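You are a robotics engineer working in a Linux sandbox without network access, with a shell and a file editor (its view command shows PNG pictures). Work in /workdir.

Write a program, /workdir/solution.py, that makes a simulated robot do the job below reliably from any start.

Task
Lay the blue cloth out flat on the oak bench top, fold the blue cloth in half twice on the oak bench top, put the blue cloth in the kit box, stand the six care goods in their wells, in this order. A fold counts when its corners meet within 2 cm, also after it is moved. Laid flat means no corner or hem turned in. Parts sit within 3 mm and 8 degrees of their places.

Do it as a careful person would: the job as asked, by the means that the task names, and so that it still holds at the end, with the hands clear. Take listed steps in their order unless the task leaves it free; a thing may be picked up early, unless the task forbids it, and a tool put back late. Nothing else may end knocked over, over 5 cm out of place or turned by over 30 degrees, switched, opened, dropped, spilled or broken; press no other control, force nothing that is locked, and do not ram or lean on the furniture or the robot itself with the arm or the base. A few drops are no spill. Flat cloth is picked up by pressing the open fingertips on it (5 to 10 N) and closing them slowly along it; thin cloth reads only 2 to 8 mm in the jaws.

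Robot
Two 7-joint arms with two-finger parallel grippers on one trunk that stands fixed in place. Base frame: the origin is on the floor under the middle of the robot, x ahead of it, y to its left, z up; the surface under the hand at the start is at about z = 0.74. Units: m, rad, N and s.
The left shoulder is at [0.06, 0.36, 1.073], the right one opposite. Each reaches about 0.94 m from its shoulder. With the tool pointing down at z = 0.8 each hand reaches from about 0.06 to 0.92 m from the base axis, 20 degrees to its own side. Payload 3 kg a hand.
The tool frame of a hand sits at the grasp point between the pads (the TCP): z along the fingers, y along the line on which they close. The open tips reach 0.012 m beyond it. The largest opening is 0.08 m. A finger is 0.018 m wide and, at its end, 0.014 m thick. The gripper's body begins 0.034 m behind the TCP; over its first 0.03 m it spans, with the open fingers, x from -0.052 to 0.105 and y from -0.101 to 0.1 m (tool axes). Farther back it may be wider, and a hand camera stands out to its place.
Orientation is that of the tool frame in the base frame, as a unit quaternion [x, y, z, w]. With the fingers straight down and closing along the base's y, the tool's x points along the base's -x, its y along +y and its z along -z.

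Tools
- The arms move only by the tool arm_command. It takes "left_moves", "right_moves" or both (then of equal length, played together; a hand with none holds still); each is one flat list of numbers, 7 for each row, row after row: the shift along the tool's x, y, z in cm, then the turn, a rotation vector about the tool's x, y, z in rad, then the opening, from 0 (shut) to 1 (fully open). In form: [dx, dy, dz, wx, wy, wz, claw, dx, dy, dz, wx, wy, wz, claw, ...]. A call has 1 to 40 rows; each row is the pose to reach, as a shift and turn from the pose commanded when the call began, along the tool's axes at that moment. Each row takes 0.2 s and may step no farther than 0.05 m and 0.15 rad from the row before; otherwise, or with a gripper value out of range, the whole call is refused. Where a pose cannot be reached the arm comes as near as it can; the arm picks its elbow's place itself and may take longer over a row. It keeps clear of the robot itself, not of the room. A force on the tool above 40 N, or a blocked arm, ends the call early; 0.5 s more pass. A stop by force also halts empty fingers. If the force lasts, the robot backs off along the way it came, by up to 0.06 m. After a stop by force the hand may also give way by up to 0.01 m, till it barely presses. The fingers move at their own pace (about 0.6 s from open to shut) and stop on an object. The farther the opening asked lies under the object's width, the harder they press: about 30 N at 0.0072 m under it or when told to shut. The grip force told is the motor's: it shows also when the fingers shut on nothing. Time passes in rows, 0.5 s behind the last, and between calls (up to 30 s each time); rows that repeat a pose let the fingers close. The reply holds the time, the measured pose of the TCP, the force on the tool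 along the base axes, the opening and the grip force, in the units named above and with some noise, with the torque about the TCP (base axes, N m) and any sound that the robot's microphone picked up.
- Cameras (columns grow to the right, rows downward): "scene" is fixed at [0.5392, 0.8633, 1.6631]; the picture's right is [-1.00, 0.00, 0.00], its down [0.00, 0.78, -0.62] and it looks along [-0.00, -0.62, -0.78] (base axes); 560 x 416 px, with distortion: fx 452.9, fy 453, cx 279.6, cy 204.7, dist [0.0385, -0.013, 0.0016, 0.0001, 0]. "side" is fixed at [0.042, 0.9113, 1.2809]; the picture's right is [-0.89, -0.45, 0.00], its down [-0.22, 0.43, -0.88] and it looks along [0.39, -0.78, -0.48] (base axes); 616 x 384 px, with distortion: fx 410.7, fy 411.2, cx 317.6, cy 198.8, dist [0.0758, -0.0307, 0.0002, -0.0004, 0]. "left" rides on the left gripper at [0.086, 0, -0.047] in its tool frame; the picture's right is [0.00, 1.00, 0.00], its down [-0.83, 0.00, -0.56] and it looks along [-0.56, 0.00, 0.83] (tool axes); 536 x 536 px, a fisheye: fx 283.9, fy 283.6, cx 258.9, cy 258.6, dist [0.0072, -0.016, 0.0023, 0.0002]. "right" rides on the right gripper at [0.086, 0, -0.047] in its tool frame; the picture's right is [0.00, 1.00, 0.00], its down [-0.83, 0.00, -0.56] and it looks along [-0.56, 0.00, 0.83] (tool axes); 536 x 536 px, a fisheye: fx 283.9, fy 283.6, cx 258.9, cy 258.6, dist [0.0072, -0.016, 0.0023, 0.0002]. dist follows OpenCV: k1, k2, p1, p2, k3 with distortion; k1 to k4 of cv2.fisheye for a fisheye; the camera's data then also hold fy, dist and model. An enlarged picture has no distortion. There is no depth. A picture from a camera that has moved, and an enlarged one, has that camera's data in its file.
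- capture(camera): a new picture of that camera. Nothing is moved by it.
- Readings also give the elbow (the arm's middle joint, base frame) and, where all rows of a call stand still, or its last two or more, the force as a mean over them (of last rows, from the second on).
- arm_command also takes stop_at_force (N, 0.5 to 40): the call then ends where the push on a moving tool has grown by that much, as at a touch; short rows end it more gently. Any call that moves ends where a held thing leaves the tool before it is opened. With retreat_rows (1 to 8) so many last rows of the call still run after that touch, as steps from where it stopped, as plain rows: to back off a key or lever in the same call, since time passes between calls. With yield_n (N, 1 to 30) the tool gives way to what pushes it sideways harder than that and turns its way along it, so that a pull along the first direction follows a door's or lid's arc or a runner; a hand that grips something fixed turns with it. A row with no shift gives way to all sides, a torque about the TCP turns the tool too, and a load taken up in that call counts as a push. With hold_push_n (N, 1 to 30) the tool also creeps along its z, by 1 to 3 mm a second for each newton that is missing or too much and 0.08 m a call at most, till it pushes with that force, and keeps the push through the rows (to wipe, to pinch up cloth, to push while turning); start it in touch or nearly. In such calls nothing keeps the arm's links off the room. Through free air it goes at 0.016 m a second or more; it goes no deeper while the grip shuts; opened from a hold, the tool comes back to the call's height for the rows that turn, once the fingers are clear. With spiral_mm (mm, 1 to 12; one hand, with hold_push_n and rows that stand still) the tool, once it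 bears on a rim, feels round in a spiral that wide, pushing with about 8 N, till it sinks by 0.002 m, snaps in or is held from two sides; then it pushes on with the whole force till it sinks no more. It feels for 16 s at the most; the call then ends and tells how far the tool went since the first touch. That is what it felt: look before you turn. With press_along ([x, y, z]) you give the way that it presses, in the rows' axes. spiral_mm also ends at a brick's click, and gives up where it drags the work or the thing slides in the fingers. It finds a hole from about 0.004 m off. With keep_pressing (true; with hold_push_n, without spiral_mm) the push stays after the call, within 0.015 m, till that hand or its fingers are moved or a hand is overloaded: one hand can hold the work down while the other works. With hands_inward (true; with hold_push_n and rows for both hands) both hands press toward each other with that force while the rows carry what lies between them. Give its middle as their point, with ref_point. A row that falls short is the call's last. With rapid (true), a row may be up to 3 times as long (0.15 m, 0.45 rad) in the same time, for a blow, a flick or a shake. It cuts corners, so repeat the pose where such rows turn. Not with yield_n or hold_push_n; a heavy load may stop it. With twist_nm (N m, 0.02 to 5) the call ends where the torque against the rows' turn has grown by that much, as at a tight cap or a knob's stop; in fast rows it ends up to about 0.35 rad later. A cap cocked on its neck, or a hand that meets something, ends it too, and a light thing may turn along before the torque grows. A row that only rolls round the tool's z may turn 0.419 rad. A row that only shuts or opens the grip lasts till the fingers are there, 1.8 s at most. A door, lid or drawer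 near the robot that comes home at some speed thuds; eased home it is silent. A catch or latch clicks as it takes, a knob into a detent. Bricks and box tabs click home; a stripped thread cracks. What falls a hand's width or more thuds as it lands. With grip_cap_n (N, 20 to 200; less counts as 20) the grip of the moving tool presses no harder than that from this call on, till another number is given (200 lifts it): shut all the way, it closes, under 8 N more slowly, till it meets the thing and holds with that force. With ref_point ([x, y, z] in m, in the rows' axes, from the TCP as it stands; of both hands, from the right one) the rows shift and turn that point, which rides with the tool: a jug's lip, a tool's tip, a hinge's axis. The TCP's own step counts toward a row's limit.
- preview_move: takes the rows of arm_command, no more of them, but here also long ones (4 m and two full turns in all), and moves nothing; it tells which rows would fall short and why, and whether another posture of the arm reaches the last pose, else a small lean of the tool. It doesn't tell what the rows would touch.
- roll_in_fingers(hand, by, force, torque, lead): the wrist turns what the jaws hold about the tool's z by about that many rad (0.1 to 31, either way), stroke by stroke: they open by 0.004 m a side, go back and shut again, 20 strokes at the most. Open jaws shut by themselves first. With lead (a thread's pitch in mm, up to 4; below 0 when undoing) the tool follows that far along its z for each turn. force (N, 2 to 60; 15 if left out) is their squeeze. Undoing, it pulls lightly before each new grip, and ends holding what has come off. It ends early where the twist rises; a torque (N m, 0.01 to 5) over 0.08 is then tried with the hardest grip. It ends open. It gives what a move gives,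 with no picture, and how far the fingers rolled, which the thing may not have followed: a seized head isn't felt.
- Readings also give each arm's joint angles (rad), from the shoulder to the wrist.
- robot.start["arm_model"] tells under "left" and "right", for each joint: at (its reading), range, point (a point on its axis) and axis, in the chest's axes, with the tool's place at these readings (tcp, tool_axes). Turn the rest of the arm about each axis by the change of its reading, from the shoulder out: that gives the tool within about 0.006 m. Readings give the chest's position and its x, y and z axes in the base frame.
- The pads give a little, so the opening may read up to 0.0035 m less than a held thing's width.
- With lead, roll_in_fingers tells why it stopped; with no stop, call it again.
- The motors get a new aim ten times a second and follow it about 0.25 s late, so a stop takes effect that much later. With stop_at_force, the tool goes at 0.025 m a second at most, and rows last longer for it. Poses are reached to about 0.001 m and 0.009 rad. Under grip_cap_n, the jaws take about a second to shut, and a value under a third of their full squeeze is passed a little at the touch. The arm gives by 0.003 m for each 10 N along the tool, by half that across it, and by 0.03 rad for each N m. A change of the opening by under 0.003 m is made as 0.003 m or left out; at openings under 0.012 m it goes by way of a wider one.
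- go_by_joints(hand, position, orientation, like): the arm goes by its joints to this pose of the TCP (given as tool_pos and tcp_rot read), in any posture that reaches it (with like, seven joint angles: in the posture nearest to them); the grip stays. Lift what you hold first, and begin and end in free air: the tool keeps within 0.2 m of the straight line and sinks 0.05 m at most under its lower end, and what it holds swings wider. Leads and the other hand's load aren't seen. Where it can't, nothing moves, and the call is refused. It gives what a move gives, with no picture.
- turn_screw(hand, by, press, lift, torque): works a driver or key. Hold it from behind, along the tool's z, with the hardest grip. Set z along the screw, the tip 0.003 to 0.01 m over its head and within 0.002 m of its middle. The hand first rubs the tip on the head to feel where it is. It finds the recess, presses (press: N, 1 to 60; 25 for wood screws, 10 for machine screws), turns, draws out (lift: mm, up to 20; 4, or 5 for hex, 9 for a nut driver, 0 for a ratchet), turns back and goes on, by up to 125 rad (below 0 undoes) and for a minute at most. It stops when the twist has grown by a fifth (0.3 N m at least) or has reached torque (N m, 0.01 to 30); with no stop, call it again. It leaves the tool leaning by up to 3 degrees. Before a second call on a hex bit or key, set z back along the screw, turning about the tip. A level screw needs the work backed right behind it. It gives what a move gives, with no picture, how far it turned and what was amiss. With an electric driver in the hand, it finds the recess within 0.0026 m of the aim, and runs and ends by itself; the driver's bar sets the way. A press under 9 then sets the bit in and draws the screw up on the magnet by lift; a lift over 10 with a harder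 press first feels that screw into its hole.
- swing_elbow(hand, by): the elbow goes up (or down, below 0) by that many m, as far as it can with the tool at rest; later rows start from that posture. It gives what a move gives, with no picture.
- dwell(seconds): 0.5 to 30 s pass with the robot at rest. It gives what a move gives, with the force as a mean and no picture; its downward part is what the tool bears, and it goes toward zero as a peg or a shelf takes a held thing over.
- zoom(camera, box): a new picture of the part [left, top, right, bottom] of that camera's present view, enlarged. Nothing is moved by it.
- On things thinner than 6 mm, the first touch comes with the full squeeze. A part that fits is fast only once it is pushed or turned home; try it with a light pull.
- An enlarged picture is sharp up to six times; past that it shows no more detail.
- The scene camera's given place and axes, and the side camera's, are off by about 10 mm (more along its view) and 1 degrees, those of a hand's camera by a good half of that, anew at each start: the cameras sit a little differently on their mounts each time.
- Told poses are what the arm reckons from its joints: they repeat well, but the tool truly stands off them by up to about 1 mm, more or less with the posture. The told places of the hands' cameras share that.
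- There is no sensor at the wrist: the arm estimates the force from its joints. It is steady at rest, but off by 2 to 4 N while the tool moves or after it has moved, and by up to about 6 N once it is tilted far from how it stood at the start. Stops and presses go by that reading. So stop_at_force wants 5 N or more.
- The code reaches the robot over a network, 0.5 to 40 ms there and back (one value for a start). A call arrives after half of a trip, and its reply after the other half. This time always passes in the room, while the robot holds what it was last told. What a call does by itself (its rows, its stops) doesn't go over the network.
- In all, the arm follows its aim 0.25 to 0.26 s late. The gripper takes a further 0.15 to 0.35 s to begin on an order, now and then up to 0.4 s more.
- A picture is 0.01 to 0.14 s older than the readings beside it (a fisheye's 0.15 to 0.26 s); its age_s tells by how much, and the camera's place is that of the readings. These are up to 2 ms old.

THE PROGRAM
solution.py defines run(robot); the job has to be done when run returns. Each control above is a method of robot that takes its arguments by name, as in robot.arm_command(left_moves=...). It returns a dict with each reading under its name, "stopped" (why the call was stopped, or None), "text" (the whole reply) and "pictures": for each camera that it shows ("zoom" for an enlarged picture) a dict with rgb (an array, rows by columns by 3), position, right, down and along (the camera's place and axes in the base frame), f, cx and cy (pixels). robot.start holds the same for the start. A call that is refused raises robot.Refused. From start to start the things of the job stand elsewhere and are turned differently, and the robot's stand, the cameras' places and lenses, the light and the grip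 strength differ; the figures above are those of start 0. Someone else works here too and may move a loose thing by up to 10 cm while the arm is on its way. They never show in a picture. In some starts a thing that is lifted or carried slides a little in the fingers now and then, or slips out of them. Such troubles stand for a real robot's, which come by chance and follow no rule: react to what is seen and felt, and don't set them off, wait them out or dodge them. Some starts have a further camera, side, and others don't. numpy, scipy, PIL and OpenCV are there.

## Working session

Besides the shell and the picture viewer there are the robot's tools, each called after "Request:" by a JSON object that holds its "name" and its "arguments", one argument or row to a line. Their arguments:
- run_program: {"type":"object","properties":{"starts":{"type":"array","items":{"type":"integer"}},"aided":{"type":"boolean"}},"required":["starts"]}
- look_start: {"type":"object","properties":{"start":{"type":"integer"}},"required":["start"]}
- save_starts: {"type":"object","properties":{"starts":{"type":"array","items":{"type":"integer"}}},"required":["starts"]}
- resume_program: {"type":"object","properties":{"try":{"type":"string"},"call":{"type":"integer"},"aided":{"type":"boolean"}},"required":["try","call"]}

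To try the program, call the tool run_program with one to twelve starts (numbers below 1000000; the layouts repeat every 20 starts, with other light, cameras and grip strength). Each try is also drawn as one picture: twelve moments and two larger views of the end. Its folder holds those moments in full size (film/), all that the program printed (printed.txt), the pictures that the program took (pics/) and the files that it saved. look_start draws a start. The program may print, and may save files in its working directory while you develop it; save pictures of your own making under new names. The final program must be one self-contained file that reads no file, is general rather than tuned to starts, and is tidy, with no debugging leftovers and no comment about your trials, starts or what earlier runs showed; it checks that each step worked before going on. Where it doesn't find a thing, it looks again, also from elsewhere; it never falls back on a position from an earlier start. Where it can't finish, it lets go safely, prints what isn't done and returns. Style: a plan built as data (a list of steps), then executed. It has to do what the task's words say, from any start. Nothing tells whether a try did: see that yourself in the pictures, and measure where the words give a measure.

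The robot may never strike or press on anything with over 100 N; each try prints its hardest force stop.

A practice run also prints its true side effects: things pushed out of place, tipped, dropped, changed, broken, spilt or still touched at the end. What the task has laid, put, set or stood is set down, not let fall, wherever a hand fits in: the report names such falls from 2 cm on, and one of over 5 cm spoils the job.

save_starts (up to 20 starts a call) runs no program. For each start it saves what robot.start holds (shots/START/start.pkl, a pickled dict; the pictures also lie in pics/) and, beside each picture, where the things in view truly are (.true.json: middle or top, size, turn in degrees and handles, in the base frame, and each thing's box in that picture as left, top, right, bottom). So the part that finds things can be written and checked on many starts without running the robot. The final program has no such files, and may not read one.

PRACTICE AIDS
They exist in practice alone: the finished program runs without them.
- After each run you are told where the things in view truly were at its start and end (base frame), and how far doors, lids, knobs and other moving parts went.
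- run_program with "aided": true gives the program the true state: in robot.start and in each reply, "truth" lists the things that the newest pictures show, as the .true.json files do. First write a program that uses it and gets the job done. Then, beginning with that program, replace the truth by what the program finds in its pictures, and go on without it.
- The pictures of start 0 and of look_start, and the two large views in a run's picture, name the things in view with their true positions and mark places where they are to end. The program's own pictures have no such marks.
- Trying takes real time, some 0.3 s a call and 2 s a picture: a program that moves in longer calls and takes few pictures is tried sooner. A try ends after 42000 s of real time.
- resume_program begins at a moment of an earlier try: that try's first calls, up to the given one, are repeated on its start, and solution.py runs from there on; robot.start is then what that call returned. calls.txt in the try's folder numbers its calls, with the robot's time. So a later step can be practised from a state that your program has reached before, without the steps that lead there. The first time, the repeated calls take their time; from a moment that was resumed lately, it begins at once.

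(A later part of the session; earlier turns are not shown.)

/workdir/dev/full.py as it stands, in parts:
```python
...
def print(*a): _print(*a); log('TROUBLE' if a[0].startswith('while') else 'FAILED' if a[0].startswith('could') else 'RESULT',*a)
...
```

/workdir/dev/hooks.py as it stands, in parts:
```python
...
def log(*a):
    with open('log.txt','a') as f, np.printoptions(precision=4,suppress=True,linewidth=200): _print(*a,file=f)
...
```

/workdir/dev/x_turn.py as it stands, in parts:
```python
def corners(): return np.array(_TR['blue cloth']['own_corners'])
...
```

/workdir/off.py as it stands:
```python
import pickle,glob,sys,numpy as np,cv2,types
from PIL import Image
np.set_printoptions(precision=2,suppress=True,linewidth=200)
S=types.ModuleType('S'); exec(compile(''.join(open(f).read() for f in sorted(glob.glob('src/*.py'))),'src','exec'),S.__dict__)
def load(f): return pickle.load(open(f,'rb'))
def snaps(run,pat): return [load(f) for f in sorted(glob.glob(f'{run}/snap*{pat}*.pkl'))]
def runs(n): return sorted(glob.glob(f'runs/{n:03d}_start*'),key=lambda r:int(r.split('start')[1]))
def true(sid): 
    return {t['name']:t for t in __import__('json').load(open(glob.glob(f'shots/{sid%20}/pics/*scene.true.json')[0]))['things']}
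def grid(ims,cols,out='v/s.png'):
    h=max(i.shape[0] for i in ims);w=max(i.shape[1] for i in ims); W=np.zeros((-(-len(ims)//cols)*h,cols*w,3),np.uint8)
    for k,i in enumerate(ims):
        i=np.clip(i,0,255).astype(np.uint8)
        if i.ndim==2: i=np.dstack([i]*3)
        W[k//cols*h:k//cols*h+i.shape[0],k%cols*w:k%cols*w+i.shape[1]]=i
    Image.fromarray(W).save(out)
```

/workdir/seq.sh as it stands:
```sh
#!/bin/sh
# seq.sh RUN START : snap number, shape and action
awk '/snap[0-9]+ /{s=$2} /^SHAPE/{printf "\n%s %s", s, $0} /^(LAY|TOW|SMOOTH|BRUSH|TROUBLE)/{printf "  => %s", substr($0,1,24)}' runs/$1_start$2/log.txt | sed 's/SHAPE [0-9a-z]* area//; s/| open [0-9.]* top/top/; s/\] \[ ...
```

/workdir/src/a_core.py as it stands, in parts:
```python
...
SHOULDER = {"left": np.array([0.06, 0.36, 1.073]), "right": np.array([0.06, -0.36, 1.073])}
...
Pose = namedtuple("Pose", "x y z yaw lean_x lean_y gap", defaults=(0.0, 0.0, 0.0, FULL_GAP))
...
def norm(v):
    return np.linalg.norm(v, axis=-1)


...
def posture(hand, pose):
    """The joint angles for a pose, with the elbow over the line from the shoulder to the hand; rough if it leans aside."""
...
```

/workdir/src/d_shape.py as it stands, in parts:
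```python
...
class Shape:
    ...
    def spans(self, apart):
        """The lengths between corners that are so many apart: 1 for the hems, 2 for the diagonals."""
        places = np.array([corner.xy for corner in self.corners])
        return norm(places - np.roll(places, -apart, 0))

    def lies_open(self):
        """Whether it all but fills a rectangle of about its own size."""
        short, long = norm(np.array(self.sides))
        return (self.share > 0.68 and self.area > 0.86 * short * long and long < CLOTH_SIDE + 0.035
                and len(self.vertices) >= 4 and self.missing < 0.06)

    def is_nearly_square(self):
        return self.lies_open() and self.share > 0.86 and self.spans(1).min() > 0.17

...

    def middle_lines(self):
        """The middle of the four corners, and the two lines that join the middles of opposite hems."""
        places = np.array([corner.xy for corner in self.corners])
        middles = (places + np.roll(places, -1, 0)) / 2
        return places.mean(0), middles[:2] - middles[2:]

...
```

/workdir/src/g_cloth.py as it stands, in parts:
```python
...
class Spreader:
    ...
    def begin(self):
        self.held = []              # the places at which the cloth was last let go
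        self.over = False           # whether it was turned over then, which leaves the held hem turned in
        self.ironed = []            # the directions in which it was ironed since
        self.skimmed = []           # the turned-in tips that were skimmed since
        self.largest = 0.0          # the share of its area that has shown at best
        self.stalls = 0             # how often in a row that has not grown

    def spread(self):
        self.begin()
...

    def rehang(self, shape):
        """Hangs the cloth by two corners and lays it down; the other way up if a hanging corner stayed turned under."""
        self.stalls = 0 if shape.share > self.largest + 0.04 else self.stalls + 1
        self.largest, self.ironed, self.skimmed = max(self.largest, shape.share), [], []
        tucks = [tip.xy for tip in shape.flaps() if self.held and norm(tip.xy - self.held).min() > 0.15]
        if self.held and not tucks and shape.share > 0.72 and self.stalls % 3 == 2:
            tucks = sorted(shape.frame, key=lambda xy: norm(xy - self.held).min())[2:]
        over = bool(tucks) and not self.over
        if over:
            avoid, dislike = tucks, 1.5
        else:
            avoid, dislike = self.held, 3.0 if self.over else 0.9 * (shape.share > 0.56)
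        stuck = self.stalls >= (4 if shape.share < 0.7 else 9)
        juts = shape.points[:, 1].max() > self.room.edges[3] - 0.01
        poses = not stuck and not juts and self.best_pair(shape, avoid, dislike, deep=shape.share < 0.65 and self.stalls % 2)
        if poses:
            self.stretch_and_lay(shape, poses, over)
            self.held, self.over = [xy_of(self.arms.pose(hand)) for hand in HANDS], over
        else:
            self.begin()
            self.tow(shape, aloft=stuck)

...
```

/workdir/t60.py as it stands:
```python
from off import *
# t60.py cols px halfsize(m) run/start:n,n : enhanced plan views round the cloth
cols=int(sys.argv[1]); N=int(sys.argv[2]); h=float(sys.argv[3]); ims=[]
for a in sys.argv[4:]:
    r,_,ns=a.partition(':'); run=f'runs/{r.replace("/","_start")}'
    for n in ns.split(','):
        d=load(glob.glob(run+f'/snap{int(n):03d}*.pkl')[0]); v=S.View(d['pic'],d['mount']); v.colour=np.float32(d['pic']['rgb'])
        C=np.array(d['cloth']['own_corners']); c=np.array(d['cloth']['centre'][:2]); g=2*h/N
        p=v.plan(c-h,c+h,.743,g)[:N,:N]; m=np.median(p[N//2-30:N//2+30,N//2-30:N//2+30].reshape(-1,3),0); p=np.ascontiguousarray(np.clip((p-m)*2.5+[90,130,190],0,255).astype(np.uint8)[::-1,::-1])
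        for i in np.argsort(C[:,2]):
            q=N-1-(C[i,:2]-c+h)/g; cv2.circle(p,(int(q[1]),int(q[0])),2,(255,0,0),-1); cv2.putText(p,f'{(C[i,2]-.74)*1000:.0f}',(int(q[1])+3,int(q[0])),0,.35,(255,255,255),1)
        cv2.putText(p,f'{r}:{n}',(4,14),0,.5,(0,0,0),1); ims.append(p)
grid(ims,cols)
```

View /workdir/v/s.png

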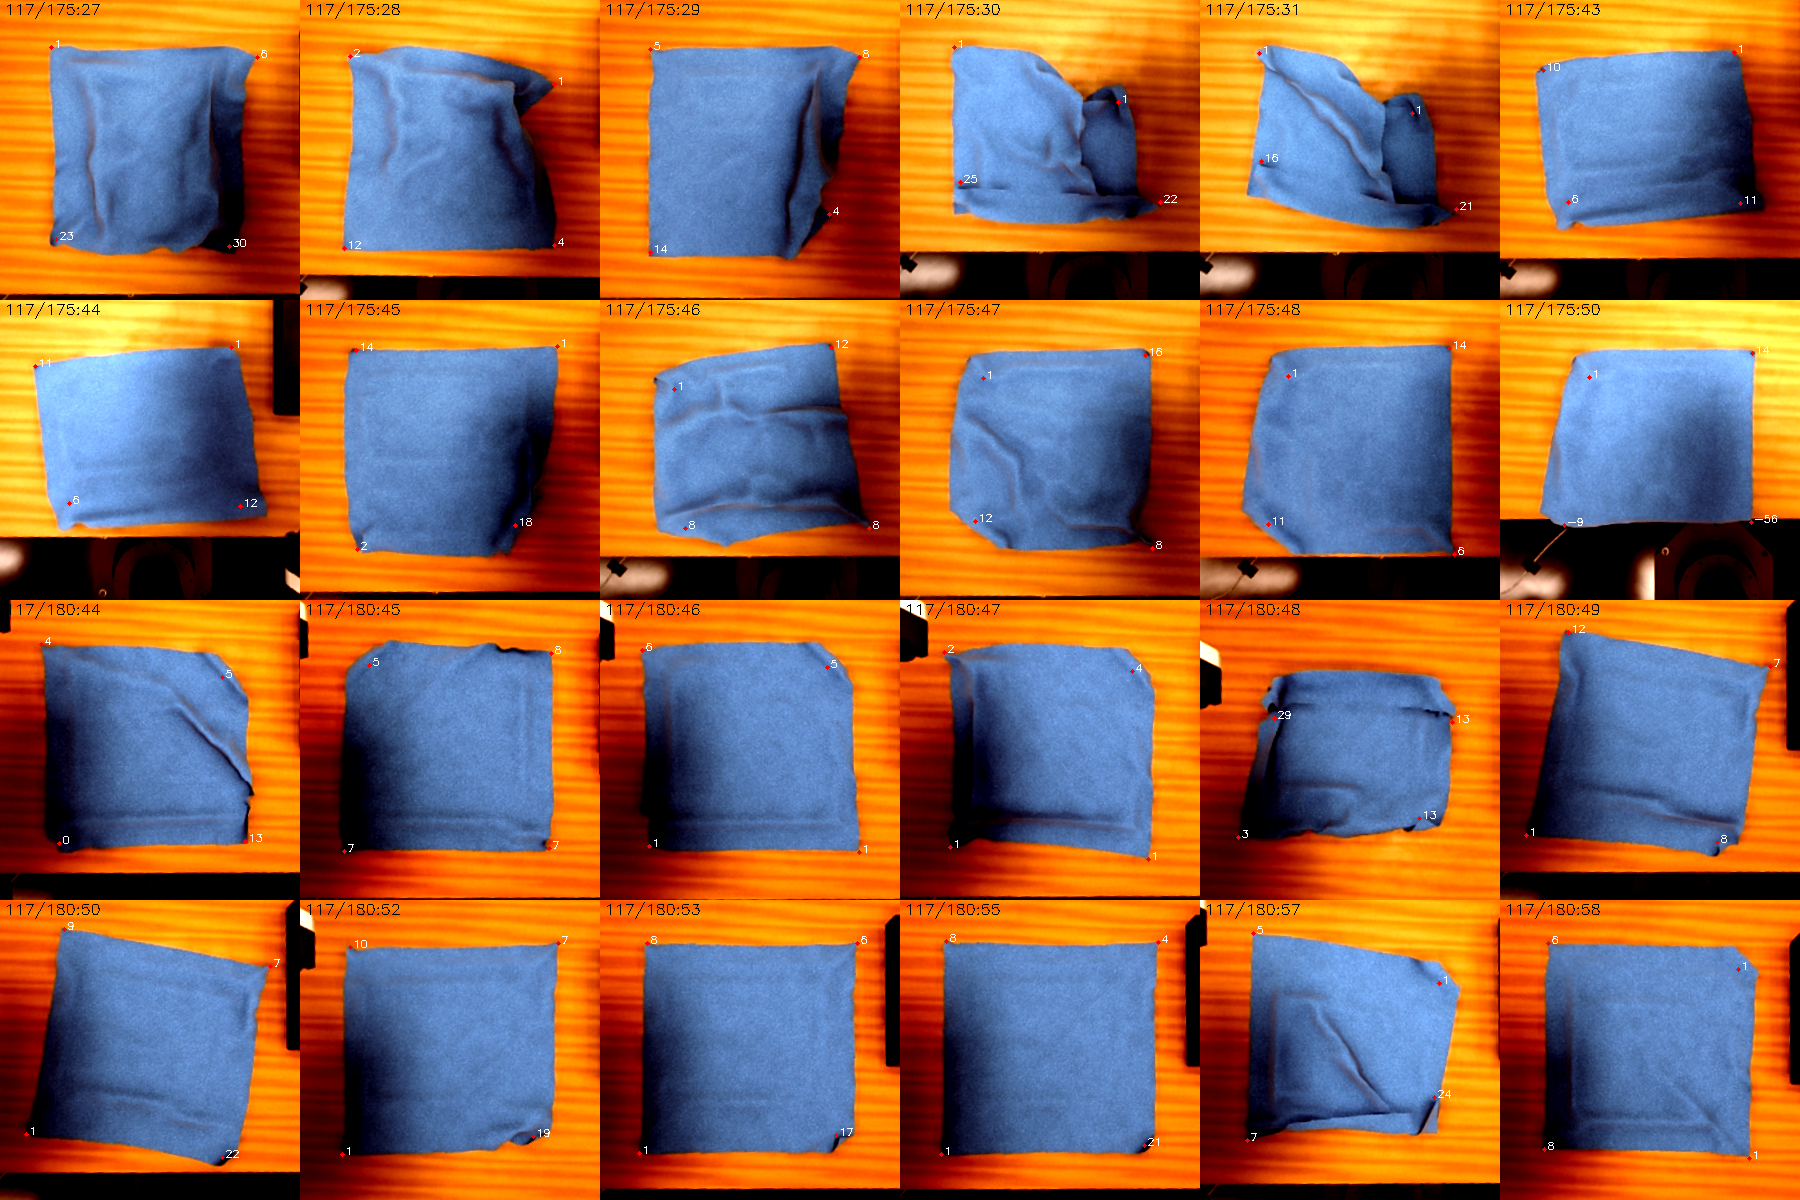

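```bash
cd /workdir; cat > t72.py <<'EOF'
import glob,re,sys,numpy as np,collections
# transitions while spreading
T=collections.defaultdict(list); eps=[]
for f in sorted(sum((glob.glob(f'runs/{r}_*/log.txt') for r in sys.argv[1:]),[])):
    rows=[]; snap=None
    for l in open(f):
        w=l.split()
        if ' snap' in l and l[0]=='#': snap=int(w[1][4:])
        if l.startswith('SHAPE') and w[1].isdigit():
            fr=list(map(int,re.findall(r'\d+',l[l.index('frame'):l.index('miss')]))); miss=int(l.split('miss ')[1].split()[0])
            tips=eval(l[l.index('tips')+5:l.index('|')]) if 'tips' in l else None
            rows.append(dict(snap=snap,share=float(w[3]),fr=fr,miss=miss,tips=tips,act='FLAT'))
        elif rows and l.startswith(('LAY ','TOW','BRUSH','SMOOTH')): rows[-1]['act']=w[0]+('o' if w[1]=='True' else '')
        elif l.startswith('STEP fold the cloth in half call') and rows: eps.append((f[5:17],rows,True)); rows=[]
    if rows: eps.append((f[5:17],rows,False))
for f,rows,ok in eps:
    if len(rows)>3 or not ok: print(f,ok,len(rows),'start %.2f'%rows[0]['share'],'first>.8:',next((i for i,r in enumerate(rows) if r['share']>.8),None),' '.join(r['act'][0]+r['act'][3:4]*(r['act'][-1]=='o')+('*' if r['tips'] is None and r['share']>.68 and r['miss']<60 and r['share']*285**2>.86*r['fr'][0]*r['fr'][1] and r['fr'][1]<320 else '')+'%d'%(r['share']*100) for r in rows))
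EOF
python3 t72.py 110 117 | grep -v 172
```

```text
110_start152 False 35 start 0.32 first>.8: 7 T31 L31 L47 L65 L46 L45 L73 B80 Lo87 B77 L79 L85 L81 L79 L75 To48 L39 L46 L71 L73 L87 L84 L87 L83 L79 L*77 L78 L77 L78 To75 L36 L51 L72 L62 F70
110_start153 False 42 start 0.28 first>.8: 2 L27 L62 B90 Lo91 L69 B80 B80 L85 B93 Lo95 B68 To68 L30 B90 Lo93 L61 L68 B77 Lo80 L*72 To39 L35 L52 L55 L47 L66 L39 L49 L50 To46 L30 L52 L36 L42 L40 L59 B82 B92 B93 Lo93 B71 F78
110_start154 True 16 start 0.30 first>.8: 3 L30 L76 L77 S89 L68 L80 S86 L86 S90 B95 Lo96 B74 L81 S97 S98 F99
110_start154 True 7 start 0.23 first>.8: 3 T22 L36 L75 S95 B93 S93 F97
110_start154 True 7 start 0.51 first>.8: 2 L51 L56 L89 S97 S98 S98 F98
110_start154 True 10 start 0.25 first>.8: 2 L24 L68 B93 Lo95 B72 B76 L71 S96 S100 F99
110_start155 False 215 start 0.25 first>.8: None T25 L22 F22 F22 F22 F22 F22 F22 F22 F22 F22 F22 F22 F22 F22 F22 F22 F22 F22 F22 F22 F22 F22 F22 F22 F23 F22 F22 F22 F22 F23 F22 F22 F22 F22 F22 F22 F22 F22 F22 F22 F22 F22 F22 F22 F22 F22 F22 F22 F22 F22 F22 F22 F22 F22 F22 F22 F22 F22 F22 F22 F22 F22 F22 F22 F22 F22 F22 F22 F23 F22 F22 F22 F22 F22 F22 F23 F22 F22 F22 F22 F23 F22 F22 F22 F22 F22 F23 F22 F22 F22 F22 F22 F22 F22 F22 F22 F22 F22 F22 F22 F22 F22 F22 F22 F22 F22 F22 F22 F22 F22 F22 F22 F23 F22 F23 F22 F22 F22 F22 F22 F22 F22 F22 F22 F22 F22 F22 F22 F22 F22 F22 F22 F22 F22 F22 F22 F22 F22 F22 F22 F22 F22 F22 F22 F23 F22 F22 F22 F22 F22 F22 F22 F22 F22 F22 F22 F22 F22 F22 F22 F23 F22 F22 F22 F22 F22 F22 F22 F22 F22 F22 F22 F22 F22 F23 F22 F22 F22 F22 F22 F22 F22 F22 F22 F22 F22 F22 F22 F22 F22 F22 F23 F22 F22 F22 F22 F22 F23 F22 F22 F22 F22 F22 F22 F22 F22 F22 F22 F22 F22 F22 F23 F22 F22
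110_start156 True 7 start 0.28 first>.8: 1 L28 L81 B83 L84 S94 S96 F100
110_start156 True 9 start 0.25 first>.8: 6 T25 L24 L28 L37 L32 L44 S91 S100 F100
110_start156 True 22 start 0.53 first>.8: 4 L53 L50 L46 L51 L80 L76 S93 S88 B94 L95 B90 B97 Lo98 B79 B83 L83 B99 B100 S99 S100 S99 F100
110_start157 True 16 start 0.28 first>.8: 12 T27 L29 L38 L39 L44 L66 L48 L47 L47 To66 L39 L53 L85 S96 S98 F99
110_start157 True 16 start 0.51 first>.8: 10 L50 L44 L55 L51 L59 L62 To56 L24 L41 L79 B96 S98 S98 S99 S98 F98
110_start157 False 9 start 0.50 first>.8: 6 L50 L49 L52 L59 L52 L48 L*81 L80 F87
110_start158 True 7 start 0.28 first>.8: 4 T28 L27 L43 L68 S91 S97 F97
110_start159 True 53 start 0.24 first>.8: 3 L24 L52 L57 B85 B86 Lo86 B75 B77 L77 L70 L75 S95 S98 S98 S98 L98 S97 S97 S98 S98 L98 S90 L88 L82 L82 L82 S90 L83 L85 S89 S93 S87 S91 B88 L89 S93 B96 To96 L37 L46 L73 L87 L82 S86 L88 B83 L85 L77 L81 B88 S90 S89 F98
110_start159 False 1 start 0.24 first>.8: None F23
110_start160 True 9 start 0.24 first>.8: 3 T24 L21 L38 L81 B95 S96 S98 S97 F98
110_start160 False 36 start 0.26 first>.8: 7 T25 L25 L24 L39 L38 L42 L79 S93 S93 S94 B90 B92 Lo90 B75 B77 L78 L70 L81 S88 S87 S91 L80 L84 S88 L83 S86 L83 S88 S91 S88 S90 L87 B89 To90 L24 F38
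110_start163 True 18 start 0.23 first>.8: 4 T23 L27 L49 L50 S88 B85 L88 B94 Lo94 B77 B81 L78 B91 S91 S96 S97 S97 F97
110_start163 False 35 start 0.23 first>.8: 5 T23 L42 L38 L38 L73 B82 L86 B86 L87 S88 B92 S93 S88 S88 L89 S88 B88 S90 S90 S88 L90 S93 S96 S94 S93 L95 S88 S89 S89 S88 L78 L77 L87 L84 F87
110_start165 True 12 start 0.31 first>.8: 3 L31 L46 L79 B95 S96 S94 S96 S97 L97 S97 S99 F99
110_start165 True 10 start 0.30 first>.8: 3 T30 L36 L47 B93 Lo94 B78 L86 S95 S98 F98
110_start168 True 10 start 0.29 first>.8: 2 L28 L71 B91 B91 Lo91 B73 L75 S94 S98 F98
117_start169 True 7 start 0.30 first>.8: 4 L29 L51 L77 L73 S89 S95 F98
117_start169 True 25 start 0.24 first>.8: 4 T23 L37 L46 L76 B84 S86 L81 L81 S88 S86 S97 S92 L95 S93 S93 S97 S95 L96 B86 Lo87 L73 S98 S98 S98 F99
117_start169 False 6 start 0.24 first>.8: None T23 L32 L33 L42 L42 F47
117_start170 True 6 start 0.28 first>.8: 3 L28 L49 L75 S93 S96 F97
117_start170 False 42 start 0.22 first>.8: 3 T21 L37 L66 B95 L97 B95 Lo97 B75 L81 B75 L82 B81 Lo82 B70 To67 L24 L32 L80 L73 B87 Lo95 L72 B80 Lo80 B78 B81 L70 To62 L29 L43 L68 B92 L94 S92 B87 Lo90 B77 L82 B76 L82 B95 F96
117_start171 True 11 start 0.30 first>.8: 2 L30 L44 L*86 S90 S91 S91 L92 S93 S91 S95 F97
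117_start171 True 14 start 0.24 first>.8: 4 T24 L29 L37 L68 S94 B92 Lo92 B80 B81 L*81 S94 B97 S97 F98
117_start171 True 8 start 0.22 first>.8: 5 T22 L28 L32 L30 L71 S92 S95 F97
117_start171 False 3 start 0.24 first>.8: None T24 L36 F55
117_start173 True 18 start 0.28 first>.8: 2 L27 L57 S94 S88 S94 L*86 B85 L87 S95 S94 S95 S93 L95 L26 L56 S95 S98 F98
117_start173 True 24 start 0.28 first>.8: 3 L28 L39 L59 B87 L85 S94 S93 S95 S96 L97 B93 S96 S97 S98 S98 L98 B92 Lo96 B75 L76 S96 B98 S98 F98
117_start173 False 5 start 0.23 first>.8: None T23 L35 L34 L42 F48
117_start174 True 20 start 0.30 first>.8: 4 L29 L69 L67 L62 S90 S90 S95 S91 L94 S94 S92 S94 S93 L94 B90 Lo92 L80 S91 S92 F96
117_start174 True 11 start 0.23 first>.8: 4 T23 L32 L41 L72 B87 Lo93 B78 L84 S94 S96 F96
117_start174 False 11 start 0.23 first>.8: 4 T23 L25 L35 L45 L86 S95 S93 S94 S92 L94 F90
117_start175 False 33 start 0.25 first>.8: 6 T25 L23 L42 L45 L59 L71 L85 L83 Lo85 L62 To57 L20 L32 L67 L29 L31 L43 To46 L26 L42 L67 B76 L78 L88 L77 B82 B88 Lo72 L73 To69 L23 L24 F42
117_start176 True 5 start 0.28 first>.8: 2 L28 L75 S95 S99 F99
117_start176 True 9 start 0.25 first>.8: 6 T25 L28 L29 L37 L44 L56 S97 S97 F98
117_start176 True 12 start 0.24 first>.8: 3 T23 L33 L56 B97 B98 Lo98 L82 Lo*91 L77 S91 S95 F97
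117_start176 False 5 start 0.26 first>.8: None T26 L34 L22 L35 F39
117_start177 True 8 start 0.27 first>.8: 4 T27 L29 L37 L75 S96 S98 S98 F98
117_start177 True 27 start 0.25 first>.8: 8 T24 L28 L32 L42 L47 L64 L61 L55 B89 B92 Lo86 L78 S89 S86 S94 S91 L90 B91 B90 L80 B87 Lo90 B71 L75 S93 S97 F98
117_start177 False 3 start 0.23 first>.8: None T23 L23 F27
117_start178 True 8 start 0.28 first>.8: 3 T28 L26 L47 L85 S90 S97 S97 F98
117_start178 True 8 start 0.24 first>.8: 5 T24 L30 L38 L76 L76 S94 S93 F98
117_start178 True 23 start 0.28 first>.8: 4 T27 L44 L45 L56 S89 S89 S91 S91 L91 S95 S98 S98 B98 S98 L98 B96 Lo96 B81 L83 S91 S94 S95 F95
117_start178 False 4 start 0.24 first>.8: None T23 L38 L46 F70
117_start179 True 16 start 0.24 first>.8: 2 L24 L73 L81 L82 Lo78 B73 L77 L71 B82 Lo83 To68 L35 L54 S92 S91 F96
117_start179 True 18 start 0.24 first>.8: 6 T24 L30 L31 L49 L45 L74 S87 S86 B90 L90 B98 Lo98 B79 B77 L83 S98 S99 F99
117_start179 True 7 start 0.23 first>.8: 2 T23 L33 B85 L89 S95 S98 F98
117_start180 False 38 start 0.24 first>.8: 7 T23 L22 L30 L31 L52 L54 L51 L85 L86 Lo73 L57 B85 L87 B85 Lo87 To56 L29 L32 L31 L68 L63 Lo72 L59 L*87 L*93 L*94 Lo*87 L68 B91 B94 L94 S94 B96 S97 B97 Lo97 L80 F93
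```

```bash
cd /workdir; ./seq.sh 117 174 | head -22 | cut -c1-160; ./seq.sh 117 173 | sed -n 2,16p | cut -c1-160
```

```text
snap17 0.299 frame [168 228] miss 70 top 0.798 [ 96 137 227 157 223 126] => LAY False 0 
snap18 0.698 frame [265 280] miss 74 top 0.765 [205 180 258 276 371 242] => LAY False 0 
snap19 0.679 frame [265 282] miss 73 top 0.765 [211 185 263 263 377 244] => LAY False 1 
snap20 0.628 frame [262 270] miss 90 top 0.779 [106 250 263 254 352 223] => LAY False 2 
snap21 0.909 frame [277 285] miss 13 [275 265 274 265] [373 391] tips [0, -3, 1, 3] top 0.755 [266 273 264 276 392 370] => SMOOTH [0, 1] D=375 [arr
snap22 0.909 frame [281 286] miss 13 [280 269 270 271] [392 379] tips [0, -4, 0, 3] top 0.754 [274 278 265 275 380 391] => SMOOTH [-4, 3] D=378 [ar
snap23 0.951 frame [286 287] miss 14 [284 270 278 280] [385 401] tips [-2, -1, 1, 3] top 0.755 [281 283 269 282 404 384] => SMOOTH [-2, 1] D=384 [ar
snap24 0.915 frame [280 286] miss 9 [279 267 274 276] [391 384] tips [0, -2, 1, 1] top 0.755 [276 279 266 279 387 391] => SMOOTH [-2, 1] D=384 [ar
snap25 0.944 frame [283 285] miss 13 [281 269 277 280] [385 398] tips [-2, -1, 1, 3] top 0.754 [280 282 268 282 401 385] => LAY False 0 
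snap26 0.947 frame [284 288] miss 18 [269 273 278 284] [400 382] tips [3, -1, 2, 1] top 0.754 [280 285 263 278 401 380] => SMOOTH [-1, 1] D=384 [ar
snap27 0.923 frame [283 286] miss 9 [271 274 278 280] [387 394] tips [0, 0, 1, -2] top 0.755 [279 280 267 281 389 393] => SMOOTH [0, 1] D=389 [arr
snap28 0.941 frame [282 287] miss 9 [285 271 276 280] [392 394] tips [-3, 3, 0, 1] top 0.755 [281 284 269 281 397 391] => SMOOTH [-3, 0] D=390 [ar
snap29 0.937 frame [285 285] miss 7 [283 271 276 280] [394 392] tips [-2, 1, 0, 1] top 0.755 [280 283 269 282 394 393] => SMOOTH [1, 1] D=394 [arr
snap30 0.945 frame [284 286] miss 9 [284 271 276 281] [392 395] tips [-2, 2, 0, 1] top 0.754 [283 283 268 281 398 390] => LAY False 1 
snap31 0.905 frame [283 285] miss 21 [285 249 269 279] [376 388] tips [-1, -14, 10, 0] top 0.763 [277 281 253 261 390 367] => BRUSH [-1, 10] D=388 [ar
snap32 0.92 frame [284 286] miss 18 [284 262 269 280] [381 393] tips [0, -10, 12, -1] top 0.761 [278 283 266 270 392 383] => LAY True 2 
snap33 0.808 frame [244 286] miss 26 tips [6, -2, 1, 0] top 0.761 [171 287 217 245 307 347] => LAY False 3 
snap34 0.911 frame [280 287] miss 28 [262 271 268 263] [358 394] tips [7, 3, 7, -2] top 0.755 [273 278 264 266 400 363] => SMOOTH [7, 7] D=372 [arr
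snap35 0.927 frame [282 297] miss 19 [279 275 273 280] [404 379] tips [-9, 0, 2, -2] top 0.757 [278 279 278 278 384 403] => SMOOTH [0, -2] D=378 [ar
snap36 0.965 frame [285 285] miss 7 [277 280 279 279] [391 398] tips [-1, 0, -2, -1] top 0.755 [284 285 280 283 403 396]
snap39 0.499 frame [144 292] miss 4 top 0.753 [ 3 285 4 284 285 284]
snap17 0.278 frame [186 200] miss 61 top 0.793 [ 81 87 197 152 150 123] => LAY False 0 
snap18 0.574 frame [200 286] miss 46 top 0.77 [102 273 178 216 310 244] => LAY False 0 
snap19 0.94 frame [281 288] miss 25 [266 266 277 273] [400 363] tips [-2, -4, 2, 4] top 0.757 [278 272 255 268 403 354] => SMOOTH [-4, 4] D=365 [ar
snap20 0.884 frame [281 288] miss 32 [271 263 251 273] [371 378] tips [-5, -4, 4, 1] top 0.753 [275 272 246 252 379 359] => SMOOTH [-4, 1] D=375 [ar
snap21 0.946 frame [286 287] miss 32 [282 269 260 280] [369 401] tips [-6, 0, -1, 1] top 0.752 [284 283 257 261 406 359] => SMOOTH [-6, -1] D=363 [a
snap22 0.869 frame [283 290] miss 27 top 0.755 [273 269 249 249 370 364] => LAY False 0 
snap23 0.855 frame [282 284] miss 30 tips [5, 15, 5, -3] top 0.765 [283 282 223 269 375 370] => BRUSH [15, -3] D=390 [ar
snap24 0.873 frame [282 286] miss 29 [234 279 281 278] [373 384] tips [5, 22, 5, -2] top 0.765 [283 282 236 268 375 379] => LAY False 1 
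snap25 0.952 frame [284 287] miss 27 [284 256 264 280] [373 393] tips [5, 5, 3, 2] top 0.758 [281 285 247 263 395 365] => SMOOTH [5, 3] D=383 [arr
snap26 0.948 frame [282 288] miss 26 [248 270 279 277] [392 367] tips [4, 4, 2, 6] top 0.754 [279 280 252 261 394 362] => SMOOTH [4, 2] D=398 [arr
snap27 0.955 frame [286 288] miss 29 [264 262 280 281] [397 372] tips [3, 3, 2, 5] top 0.754 [281 282 254 261 398 362] => SMOOTH [3, 5] D=382 [arr
snap28 0.931 frame [286 289] miss 26 [280 264 256 279] [379 384] tips [-2, 2, 4, 2] top 0.751 [279 281 252 258 387 368] => SMOOTH [2, 2] D=388 [arr
snap29 0.957 frame [288 288] miss 26 [270 260 280 287] [396 379] tips [2, 2, 2, -3] top 0.751 [283 285 256 261 398 368] => LAY False 0 
snap31 0.269 frame [104 282] miss 26 top 0.794 [257 42 248 43 289 217] => LAY False 1 
snap32 0.56 frame [230 307] miss 116 top 0.774 [259 73 264 249 314 271] => LAY False 2 
```

```bash
cd /workdir; python3 t60.py 6 300 0.18 117/174:21,23,26,30,32,36 117/173:19,20,21,25,27,29; ./seq.sh 117 169 | grep -n 'SMOOTH\|LAY' | sed -n 10,26p | cut -c1-150;  ./seq.sh 117 171 | sed -n 4,12p | cut -c1-150
```

```text
19:snap40 0.865 frame [279 286] miss 37 [272 241 272 277] [366 385] tips [-1, 9, -2, 0] top 0.759 [271 278 272 204 332 388] => SMOOTH [-1, -2] D=363 [
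20:snap41 0.811 frame [265 279] miss 19 tips [5, 0, -5, -3] top 0.76 [266 267 267 202 343 364] => LAY False 0 
21:snap42 0.812 frame [271 286] miss 36 top 0.762 [246 270 275 182 324 357] => LAY False 1 
22:snap43 0.888 frame [280 281] miss 31 [250 255 261 275] [374 362] tips [6, -2, 1, 6] top 0.768 [248 261 277 252 359 374] => SMOOTH [-2, 6] D=368 [ar
23:snap44 0.868 frame [280 281] miss 23 [267 258 264 269] [360 388] tips [4, 0, 1, -3] top 0.757 [248 263 271 266 379 362] => SMOOTH [4, 1] D=366 [arr
24:snap45 0.97 frame [285 291] miss 20 [280 266 284 282] [402 383] tips [5, -2, 3, 0] top 0.754 [255 286 284 276 374 404] => SMOOTH [-2, 0] D=382 [ar
25:snap46 0.923 frame [282 284] miss 12 [280 265 278 276] [384 393] tips [4, -1, 1, -2] top 0.753 [257 278 279 277 385 386] => SMOOTH [4, 1] D=390 [ar
26:snap47 0.955 frame [286 287] miss 8 [281 268 282 282] [394 393] tips [6, -3, 3, -2] top 0.753 [258 284 283 279 384 396] => LAY False 0 
27:snap48 0.932 frame [277 286] miss 10 [272 264 275 279] [383 388] tips [3, -1, 2, 0] top 0.752 [254 275 280 268 377 384] => SMOOTH [-1, 0] D=387 [ar
28:snap49 0.934 frame [283 284] miss 13 [278 265 276 278] [383 393] tips [3, -3, 0, -1] top 0.752 [256 277 279 274 384 383] => SMOOTH [3, 0] D=387 [ar
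29:snap50 0.976 frame [287 288] miss 15 [281 268 286 284] [399 392] tips [4, -3, 2, 0] top 0.752 [258 286 285 278 382 400] => SMOOTH [-3, 0] D=389 [ar
30:snap51 0.958 frame [285 285] miss 9 [282 266 281 279] [391 394] tips [4, -2, 2, 0] top 0.752 [258 282 282 278 385 392] => SMOOTH [4, 2] D=398 [arr
31:snap52 0.964 frame [285 287] miss 10 [282 268 283 283] [394 395] tips [4, -2, 4, -1] top 0.752 [258 285 284 279 385 397] => LAY False 1 
33:snap54 0.875 frame [278 287] miss 20 [260 262 275 281] [387 375] tips [14, -18, 4, 7] top 0.768 [254 275 285 262 370 390] => LAY True 2 
34:snap55 0.732 frame [226 284] miss 20 tips [8, -8, -3, 4] top 0.767 [264 168 254 144 295 308] => LAY False 3 
35:snap56 0.984 frame [288 289] miss 11 [276 278 284 275] [394 394] tips [5, -2, -1, 6] top 0.752 [274 282 278 275 391 393] => SMOOTH [-2, 6] D=399 [a
36:snap57 0.985 frame [287 289] miss 11 [279 282 282 277] [393 399] tips [5, -2, -1, 4] top 0.752 [274 283 283 277 391 398] => SMOOTH [5, -1] D=398 [a
snap19 0.862 frame [277 293] miss 46 top 0.761 [252 245 278 277 394 346] => LAY False 0 
snap20 0.903 frame [280 287] miss 25 [255 279 275 269] [370 392] tips [0, -6, 5, 8] top 0.756 [259 261 282 278 392 372] => SMOOTH [0, 5] D=376 [arr
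snap21 0.916 frame [280 288] miss 24 [255 282 275 271] [373 394] tips [3, -6, 4, 8] top 0.755 [258 263 283 277 392 372] => SMOOTH [-6, 8] D=397 [ar
snap22 0.916 frame [280 289] miss 25 [254 282 276 269] [372 392] tips [3, -3, 4, 8] top 0.755 [258 265 284 279 396 372] => SMOOTH [3, 4] D=381 [arr
snap23 0.922 frame [280 288] miss 22 [257 280 279 274] [377 394] tips [3, -3, 4, 8] top 0.756 [257 266 283 279 395 372] => LAY False 0 
snap24 0.931 frame [284 286] miss 17 [272 282 248 273] [372 388] tips [2, 4, 1, 2] top 0.761 [265 280 285 251 388 375] => SMOOTH [2, 1] D=376 [arr
snap25 0.914 frame [281 288] miss 15 [267 278 268 271] [391 376] tips [0, 0, 1, 0] top 0.764 [258 267 280 273 377 385] => SMOOTH [0, 0] D=376 [arr
snap26 0.955 frame [282 285] miss 10 [276 281 276 273] [386 396] tips [4, 2, -1, 2] top 0.763 [267 274 285 279 398 383] => SMOOTH [4, -1] D=390 [ar
snap27 0.974 frame [287 289] miss 9 [285 284 277 280] [401 395] tips [4, 1, 0, 1] top 0.75 [281 284 286 281 397 403]
```

View /workdir/v/s.png

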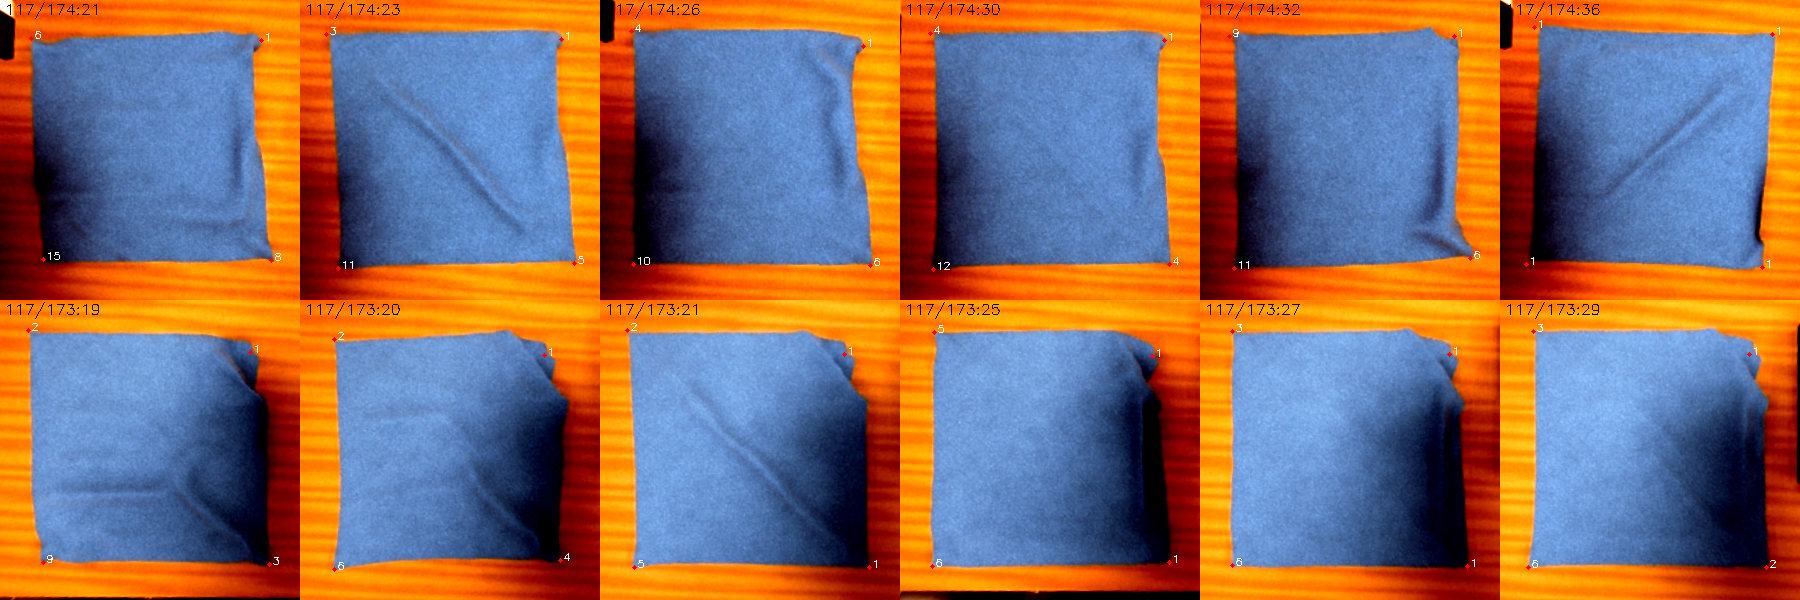

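```bash
cd /workdir; python3 - <<'EOF'
p='/workdir/src/d_shape.py'; s=open(p).read()
s=s.replace("and len(self.vertices) >= 4 and self.missing < 0.06)","and len(self.vertices) >= 2 and self.missing < 0.06)")
s=s.replace('''    def middle_lines(self):''','''    def worst_corner(self):
        """The place of the corner whose hems and diagonal are shortest."""
        return self.corners[np.argmin(self.spans(1) + self.spans(2) + self.spans(3))].xy

    def middle_lines(self):''')
open(p,'w').write(s)
p='/workdir/src/g_cloth.py'; s=open(p).read()
s=s.replace('''        self.stalls = 0             # how often in a row that has not grown
''','''        self.stalls = 0             # how often in a row that has not grown
        self.heaps = 0              # how often in a row the cloth has been far from open
''')
a=s.index("    def rehang(self, shape):"); b=s.index("        juts = shape.points")
s=s[:a]+'''    def tucks(self, shape):
        """The corners that seem to be turned under: laying the cloth down the other way up will bring them out."""
        if self.over or not self.held:
            return []
        flaps = [tip.xy for tip in shape.flaps() if norm(tip.xy - self.held).min() > 0.15]
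        if not flaps and len(self.ironed) >= 3 and shape.is_nearly_square():
            return [shape.worst_corner()]
        if not flaps and shape.share > 0.72 and self.stalls % 3 == 2:
            return sorted(shape.frame, key=lambda xy: norm(xy - self.held).min())[2:]
        return flaps

    def rehang(self, shape):
        """Hangs the cloth by two corners and lays it down again; begins anew if that has long been of no use."""
        self.stalls = 0 if shape.share > self.largest + 0.04 else self.stalls + 1
        self.heaps = self.heaps + 1 if shape.share < 0.7 else 0
        tucks = self.tucks(shape)
        self.largest, self.ironed, self.skimmed, over = max(self.largest, shape.share), [], [], bool(tucks)
        if over:
            avoid, dislike = tucks, 1.5
        else:
            avoid, dislike = self.held, 3.0 if self.over else 0.9 * (shape.share > 0.56)
        stuck = not self.over and (self.stalls >= 10 or min(self.stalls, self.heaps) >= 4)
'''+s[b:]
open(p,'w').write(s)
EOF
cat > t73.py <<'EOF'
import glob,re,sys,numpy as np
for tag in ('sm','box'):
    R=[]
    for f in sorted(sum((glob.glob(f'runs/{r}_*/log.txt') for r in sys.argv[1:]),[])):
        last=None
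        for l in open(f):
            w=l.split()
            if l.startswith('SHAPE') and w[1] in (tag,'f3' if tag=='sm' and '110_' in f else '') and last!=w[1]:
                c=np.array(eval(l[l.index('[['):])); D=np.linalg.norm(c[:,None]-c,axis=2).max(); d=np.linalg.norm(c[:,None,:2]-c[:,:2],axis=2).max()
                R.append((round(D),round(d),l[l.index('area')+5:l.index('|')].strip(),f[5:17]))
            if l.startswith('SHAPE'): last=w[1]
    print(tag); [print('  ',*r) for r in sorted(R)]
EOF
python3 t73.py 110 117
```

```text
sm
   7 6 0.258 frame [146 148] miss 6 117_start171
   7 7 0.263 frame [148 149] miss 5 110_start156
   8 7 0.255 frame [145 147] miss 5 117_start179
   9 8 0.255 frame [145 147] miss 5 117_start179
   9 9 0.253 frame [144 147] miss 4 110_start154
   9 9 0.257 frame [146 147] miss 5 110_start159
   10 10 0.254 frame [146 149] miss 11 117_start178
   10 10 0.255 frame [146 151] miss 8 110_start154
   10 10 0.261 frame [147 148] miss 6 110_start156
   11 9 0.253 frame [146 148] miss 11 117_start171
   12 7 0.254 frame [146 147] miss 5 117_start174
   12 9 0.257 frame [146 148] miss 5 117_start178
   13 13 0.25 frame [145 148] miss 16 110_start154
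   14 10 0.263 frame [147 152] miss 6 117_start170
   14 14 0.251 frame [144 144] miss 5 110_start158
   15 10 0.255 frame [146 147] miss 7 117_start174
   15 14 0.247 frame [147 148] miss 16 117_start176
   15 15 0.258 frame [147 148] miss 8 110_start165
   15 15 0.265 frame [148 152] miss 12 117_start171
   16 16 0.257 frame [147 147] miss 9 117_start179
   17 17 0.254 frame [145 151] miss 9 110_start160
   18 13 0.258 frame [144 149] miss 5 117_start173
   18 14 0.254 frame [144 149] miss 6 117_start169
   18 18 0.264 frame [147 151] miss 8 117_start177
   20 20 0.242 frame [147 148] miss 12 117_start177
   21 21 0.249 frame [144 145] miss 5 110_start163
   21 21 0.256 frame [147 149] miss 6 117_start176
   23 23 0.244 frame [146 148] miss 14 117_start176
   24 23 0.259 frame [147 149] miss 7 117_start169
   24 24 0.254 frame [146 151] miss 7 110_start168
box
   6 6 0.243 frame [147 149] miss 20 117_start178
   6 6 0.259 frame [150 150] miss 9 110_start156
   8 5 0.245 frame [145 147] miss 10 117_start171
   8 7 0.224 frame [143 144] miss 15 117_start171
   9 9 0.249 frame [150 150] miss 11 117_start177
   11 11 0.25 frame [145 154] miss 15 110_start156
   13 10 0.245 frame [146 149] miss 11 117_start179
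   13 12 0.237 frame [145 147] miss 13 117_start179
   13 13 0.261 frame [149 152] miss 9 110_start165
   14 11 0.243 frame [144 149] miss 14 117_start171
   14 12 0.243 frame [144 146] miss 11 117_start179
   15 13 0.219 frame [143 150] miss 15 117_start170
   15 13 0.234 frame [143 149] miss 16 117_start174
   15 15 0.245 frame [146 146] miss 9 110_start168
   17 10 0.238 frame [146 148] miss 9 117_start178
   17 17 0.237 frame [145 146] miss 14 110_start159
   17 17 0.263 frame [150 154] miss 12 117_start176
   18 9 0.232 frame [146 147] miss 13 117_start173
   18 18 0.229 frame [145 152] miss 17 110_start154
   18 18 0.251 frame [147 150] miss 10 110_start154
   18 18 0.253 frame [149 152] miss 9 117_start176
   19 13 0.231 frame [142 146] miss 16 117_start174
   20 20 0.253 frame [145 151] miss 8 110_start158
   22 22 0.239 frame [146 156] miss 29 117_start176
   22 22 0.258 frame [147 160] miss 17 110_start160
   26 24 0.237 frame [149 151] miss 13 117_start169
   27 27 0.235 frame [145 150] miss 18 110_start163
   33 33 0.235 frame [148 156] miss 18 117_start169
   43 43 0.229 frame [145 156] miss 37 117_start177
```

```bash
cd /workdir; cat > t74.py <<'EOF'
from off import *
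import re
tot=[]
for f in sorted(sum((glob.glob(f'runs/{r}_*/log.txt') for r in sys.argv[1:]),[])):
    prev=''
    for l in open(f):
        if l[0]!='#' or ' snap' in l: continue
        P={h:(eval(p),float(q)) for h,p,q in re.findall(r' ([LR])=(\[[^\]]*\]) F=.*? q3=([-\d.]+)',l)}
        m=re.search(r'row (\d+) \((\w+) hand\): the force on the tool passed its limit at (\d+)',l)
        for h,(p,q) in P.items():
            hand='left' if h=='L' else 'right'; q2=S.posture(hand,S.Pose(*p))[1]; r=np.linalg.norm(p[:2]-S.SHOULDER[hand][:2]); q6=S.posture(hand,S.Pose(*p))[5]
            hit=m and m[2]==hand
            if 'hold_push' in l: tot.append((q2,q6,bool(hit)))
            if hit: print(f[5:17],l.split()[0],l.split()[1],'push' if 'hold_push' in l else '',h,np.array(p),'row',m[1],'N',m[3],'r %.2f q2 %.2f q6 %.2f q3 %.2f'%(r,q2,q6,q))
T=np.array(tot)
for k in (0,1):
  for a in np.arange(-.2,1.6,.2):
    m=(T[:,k]>a)&(T[:,k]<=a+.2); print(k,round(a,1),m.sum(),T[m,2].sum())
EOF
python3 t74.py 100 110 117
```

```text
110_start156 #602 n=1  R [ 0.33 -0.37  0.78  0.05 -0.2  -0.01] row 1 N 40 r 0.27 q2 0.12 q6 0.26 q3 -0.18
110_start157 #125 n=17 push L [ 0.42  0.31  0.75 -0.92  0.   -0.  ] row 4 N 72 r 0.36 q2 0.32 q6 0.02 q3 -0.02
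110_start157 #146 n=17 push L [ 0.41  0.33  0.75 -1.02 -0.   -0.01] row 4 N 53 r 0.35 q2 0.32 q6 0.02 q3 0.03
110_start157 #240 n=26 push L [ 0.49  0.27  0.75 -1.56  0.    0.  ] row 3 N 56 r 0.44 q2 0.42 q6 0.17 q3 0.05
110_start158 #268 n=1  R [ 0.41 -0.41  0.78 -0.05  0.    0.  ] row 1 N 40 r 0.35 q2 0.23 q6 0.07 q3 -0.02
110_start159 #427 n=17 push L [ 0.44  0.25  0.75 -0.81  0.    0.  ] row 5 N 40 r 0.40 q2 0.38 q6 0.10 q3 0.15
110_start159 #434 n=10 push L [ 0.67  0.19  0.75 -1.6  -0.    0.  ] row 9 N 54 r 0.63 q2 0.75 q6 0.55 q3 0.24
110_start160 #184 n=17 push R [ 0.7  -0.    0.75  0.78  0.    0.  ] row 4 N 40 r 0.73 q2 1.00 q6 0.79 q3 -0.25
110_start160 #461 n=3  L [ 0.44  0.2   0.75 -0.94  0.   -0.  ] row 3 N 76 r 0.41 q2 0.39 q6 0.11 q3 0.15
110_start165 #49 n=17 push L [ 0.5   0.49  0.75 -1.68  0.    0.  ] row 10 N 40 r 0.46 q2 0.45 q6 0.20 q3 0.02
110_start165 #56 n=10 push L [ 0.44  0.41  0.75 -1.91 -0.    0.  ] row 3 N 40 r 0.38 q2 0.35 q6 0.06 q3 0.03
110_start165 #216 n=10 push L [ 0.67  0.41  0.75 -2.07  0.   -0.  ] row 7 N 40 r 0.61 q2 0.70 q6 0.49 q3 -0.25
117_start170 #48 n=17 push L [ 0.56  0.16  0.75 -1.19  0.06 -0.14] row 10 N 40 r 0.54 q2 0.57 q6 0.20 q3 0.20
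117_start170 #55 n=10 push L [ 0.46  0.29  0.75 -2.09 -0.08 -0.13] row 4 N 40 r 0.41 q2 0.38 q6 0.19 q3 0.34
117_start170 #56 n=3  L [ 0.46  0.29  0.75 -2.09 -0.08 -0.13] row 1 N 40 r 0.41 q2 0.38 q6 0.19 q3 0.34
117_start171 #59 n=17 push R [ 0.42 -0.03  0.75  1.29 -0.   -0.  ] row 8 N 40 r 0.49 q2 0.50 q6 0.27 q3 0.17
117_start174 #332 n=17 push R [ 0.42 -0.02  0.75  1.39 -0.   -0.  ] row 7 N 40 r 0.50 q2 0.51 q6 0.28 q3 0.21
117_start174 #513 n=17 push R [ 0.67 -0.04  0.75  2.11 -0.08  0.13] row 8 N 40 r 0.69 q2 0.90 q6 0.70 q3 0.00
117_start176 #465 n=17 push R [ 0.61 -0.16  0.75  0.79  0.    0.  ] row 4 N 40 r 0.59 q2 0.66 q6 0.45 q3 -0.14
117_start177 #70 n=17 push L [ 0.44  0.38  0.75 -1.39 -0.    0.  ] row 11 N 80 r 0.38 q2 0.35 q6 0.06 q3 -0.11
117_start177 #91 n=6  L [ 0.42  0.3   0.75 -0.77  0.01 -0.  ] row 3 N 48 r 0.37 q2 0.34 q6 0.03 q3 -0.18
117_start177 #457 n=10 push L [ 0.43  0.29  0.76 -0.79  0.03 -0.24] row 7 N 50 r 0.38 q2 0.36 q6 -0.06 q3 0.53
117_start178 #213 n=17 push R [ 0.43 -0.02  0.75  0.8  -0.   -0.  ] row 8 N 40 r 0.50 q2 0.52 q6 0.29 q3 0.07
117_start178 #509 n=10 push L [ 0.41  0.25  0.75 -0.74  0.    0.  ] row 5 N 48 r 0.36 q2 0.33 q6 0.03 q3 0.01
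0 -0.2 0 0.0
0 0.0 0 0.0
0 0.2 270 8.0
0 0.4 678 6.0
0 0.6 591 3.0
0 0.8 427 1.0
0 1.0 242 1.0
0 1.2 36 0.0
0 1.4 1 0.0
1 -0.2 67 1.0
1 0.0 378 9.0
1 0.2 560 4.0
1 0.4 587 3.0
1 0.6 417 2.0
1 0.8 216 0.0
1 1.0 16 0.0
1 1.2 1 0.0
1 1.4 0 0.0
```

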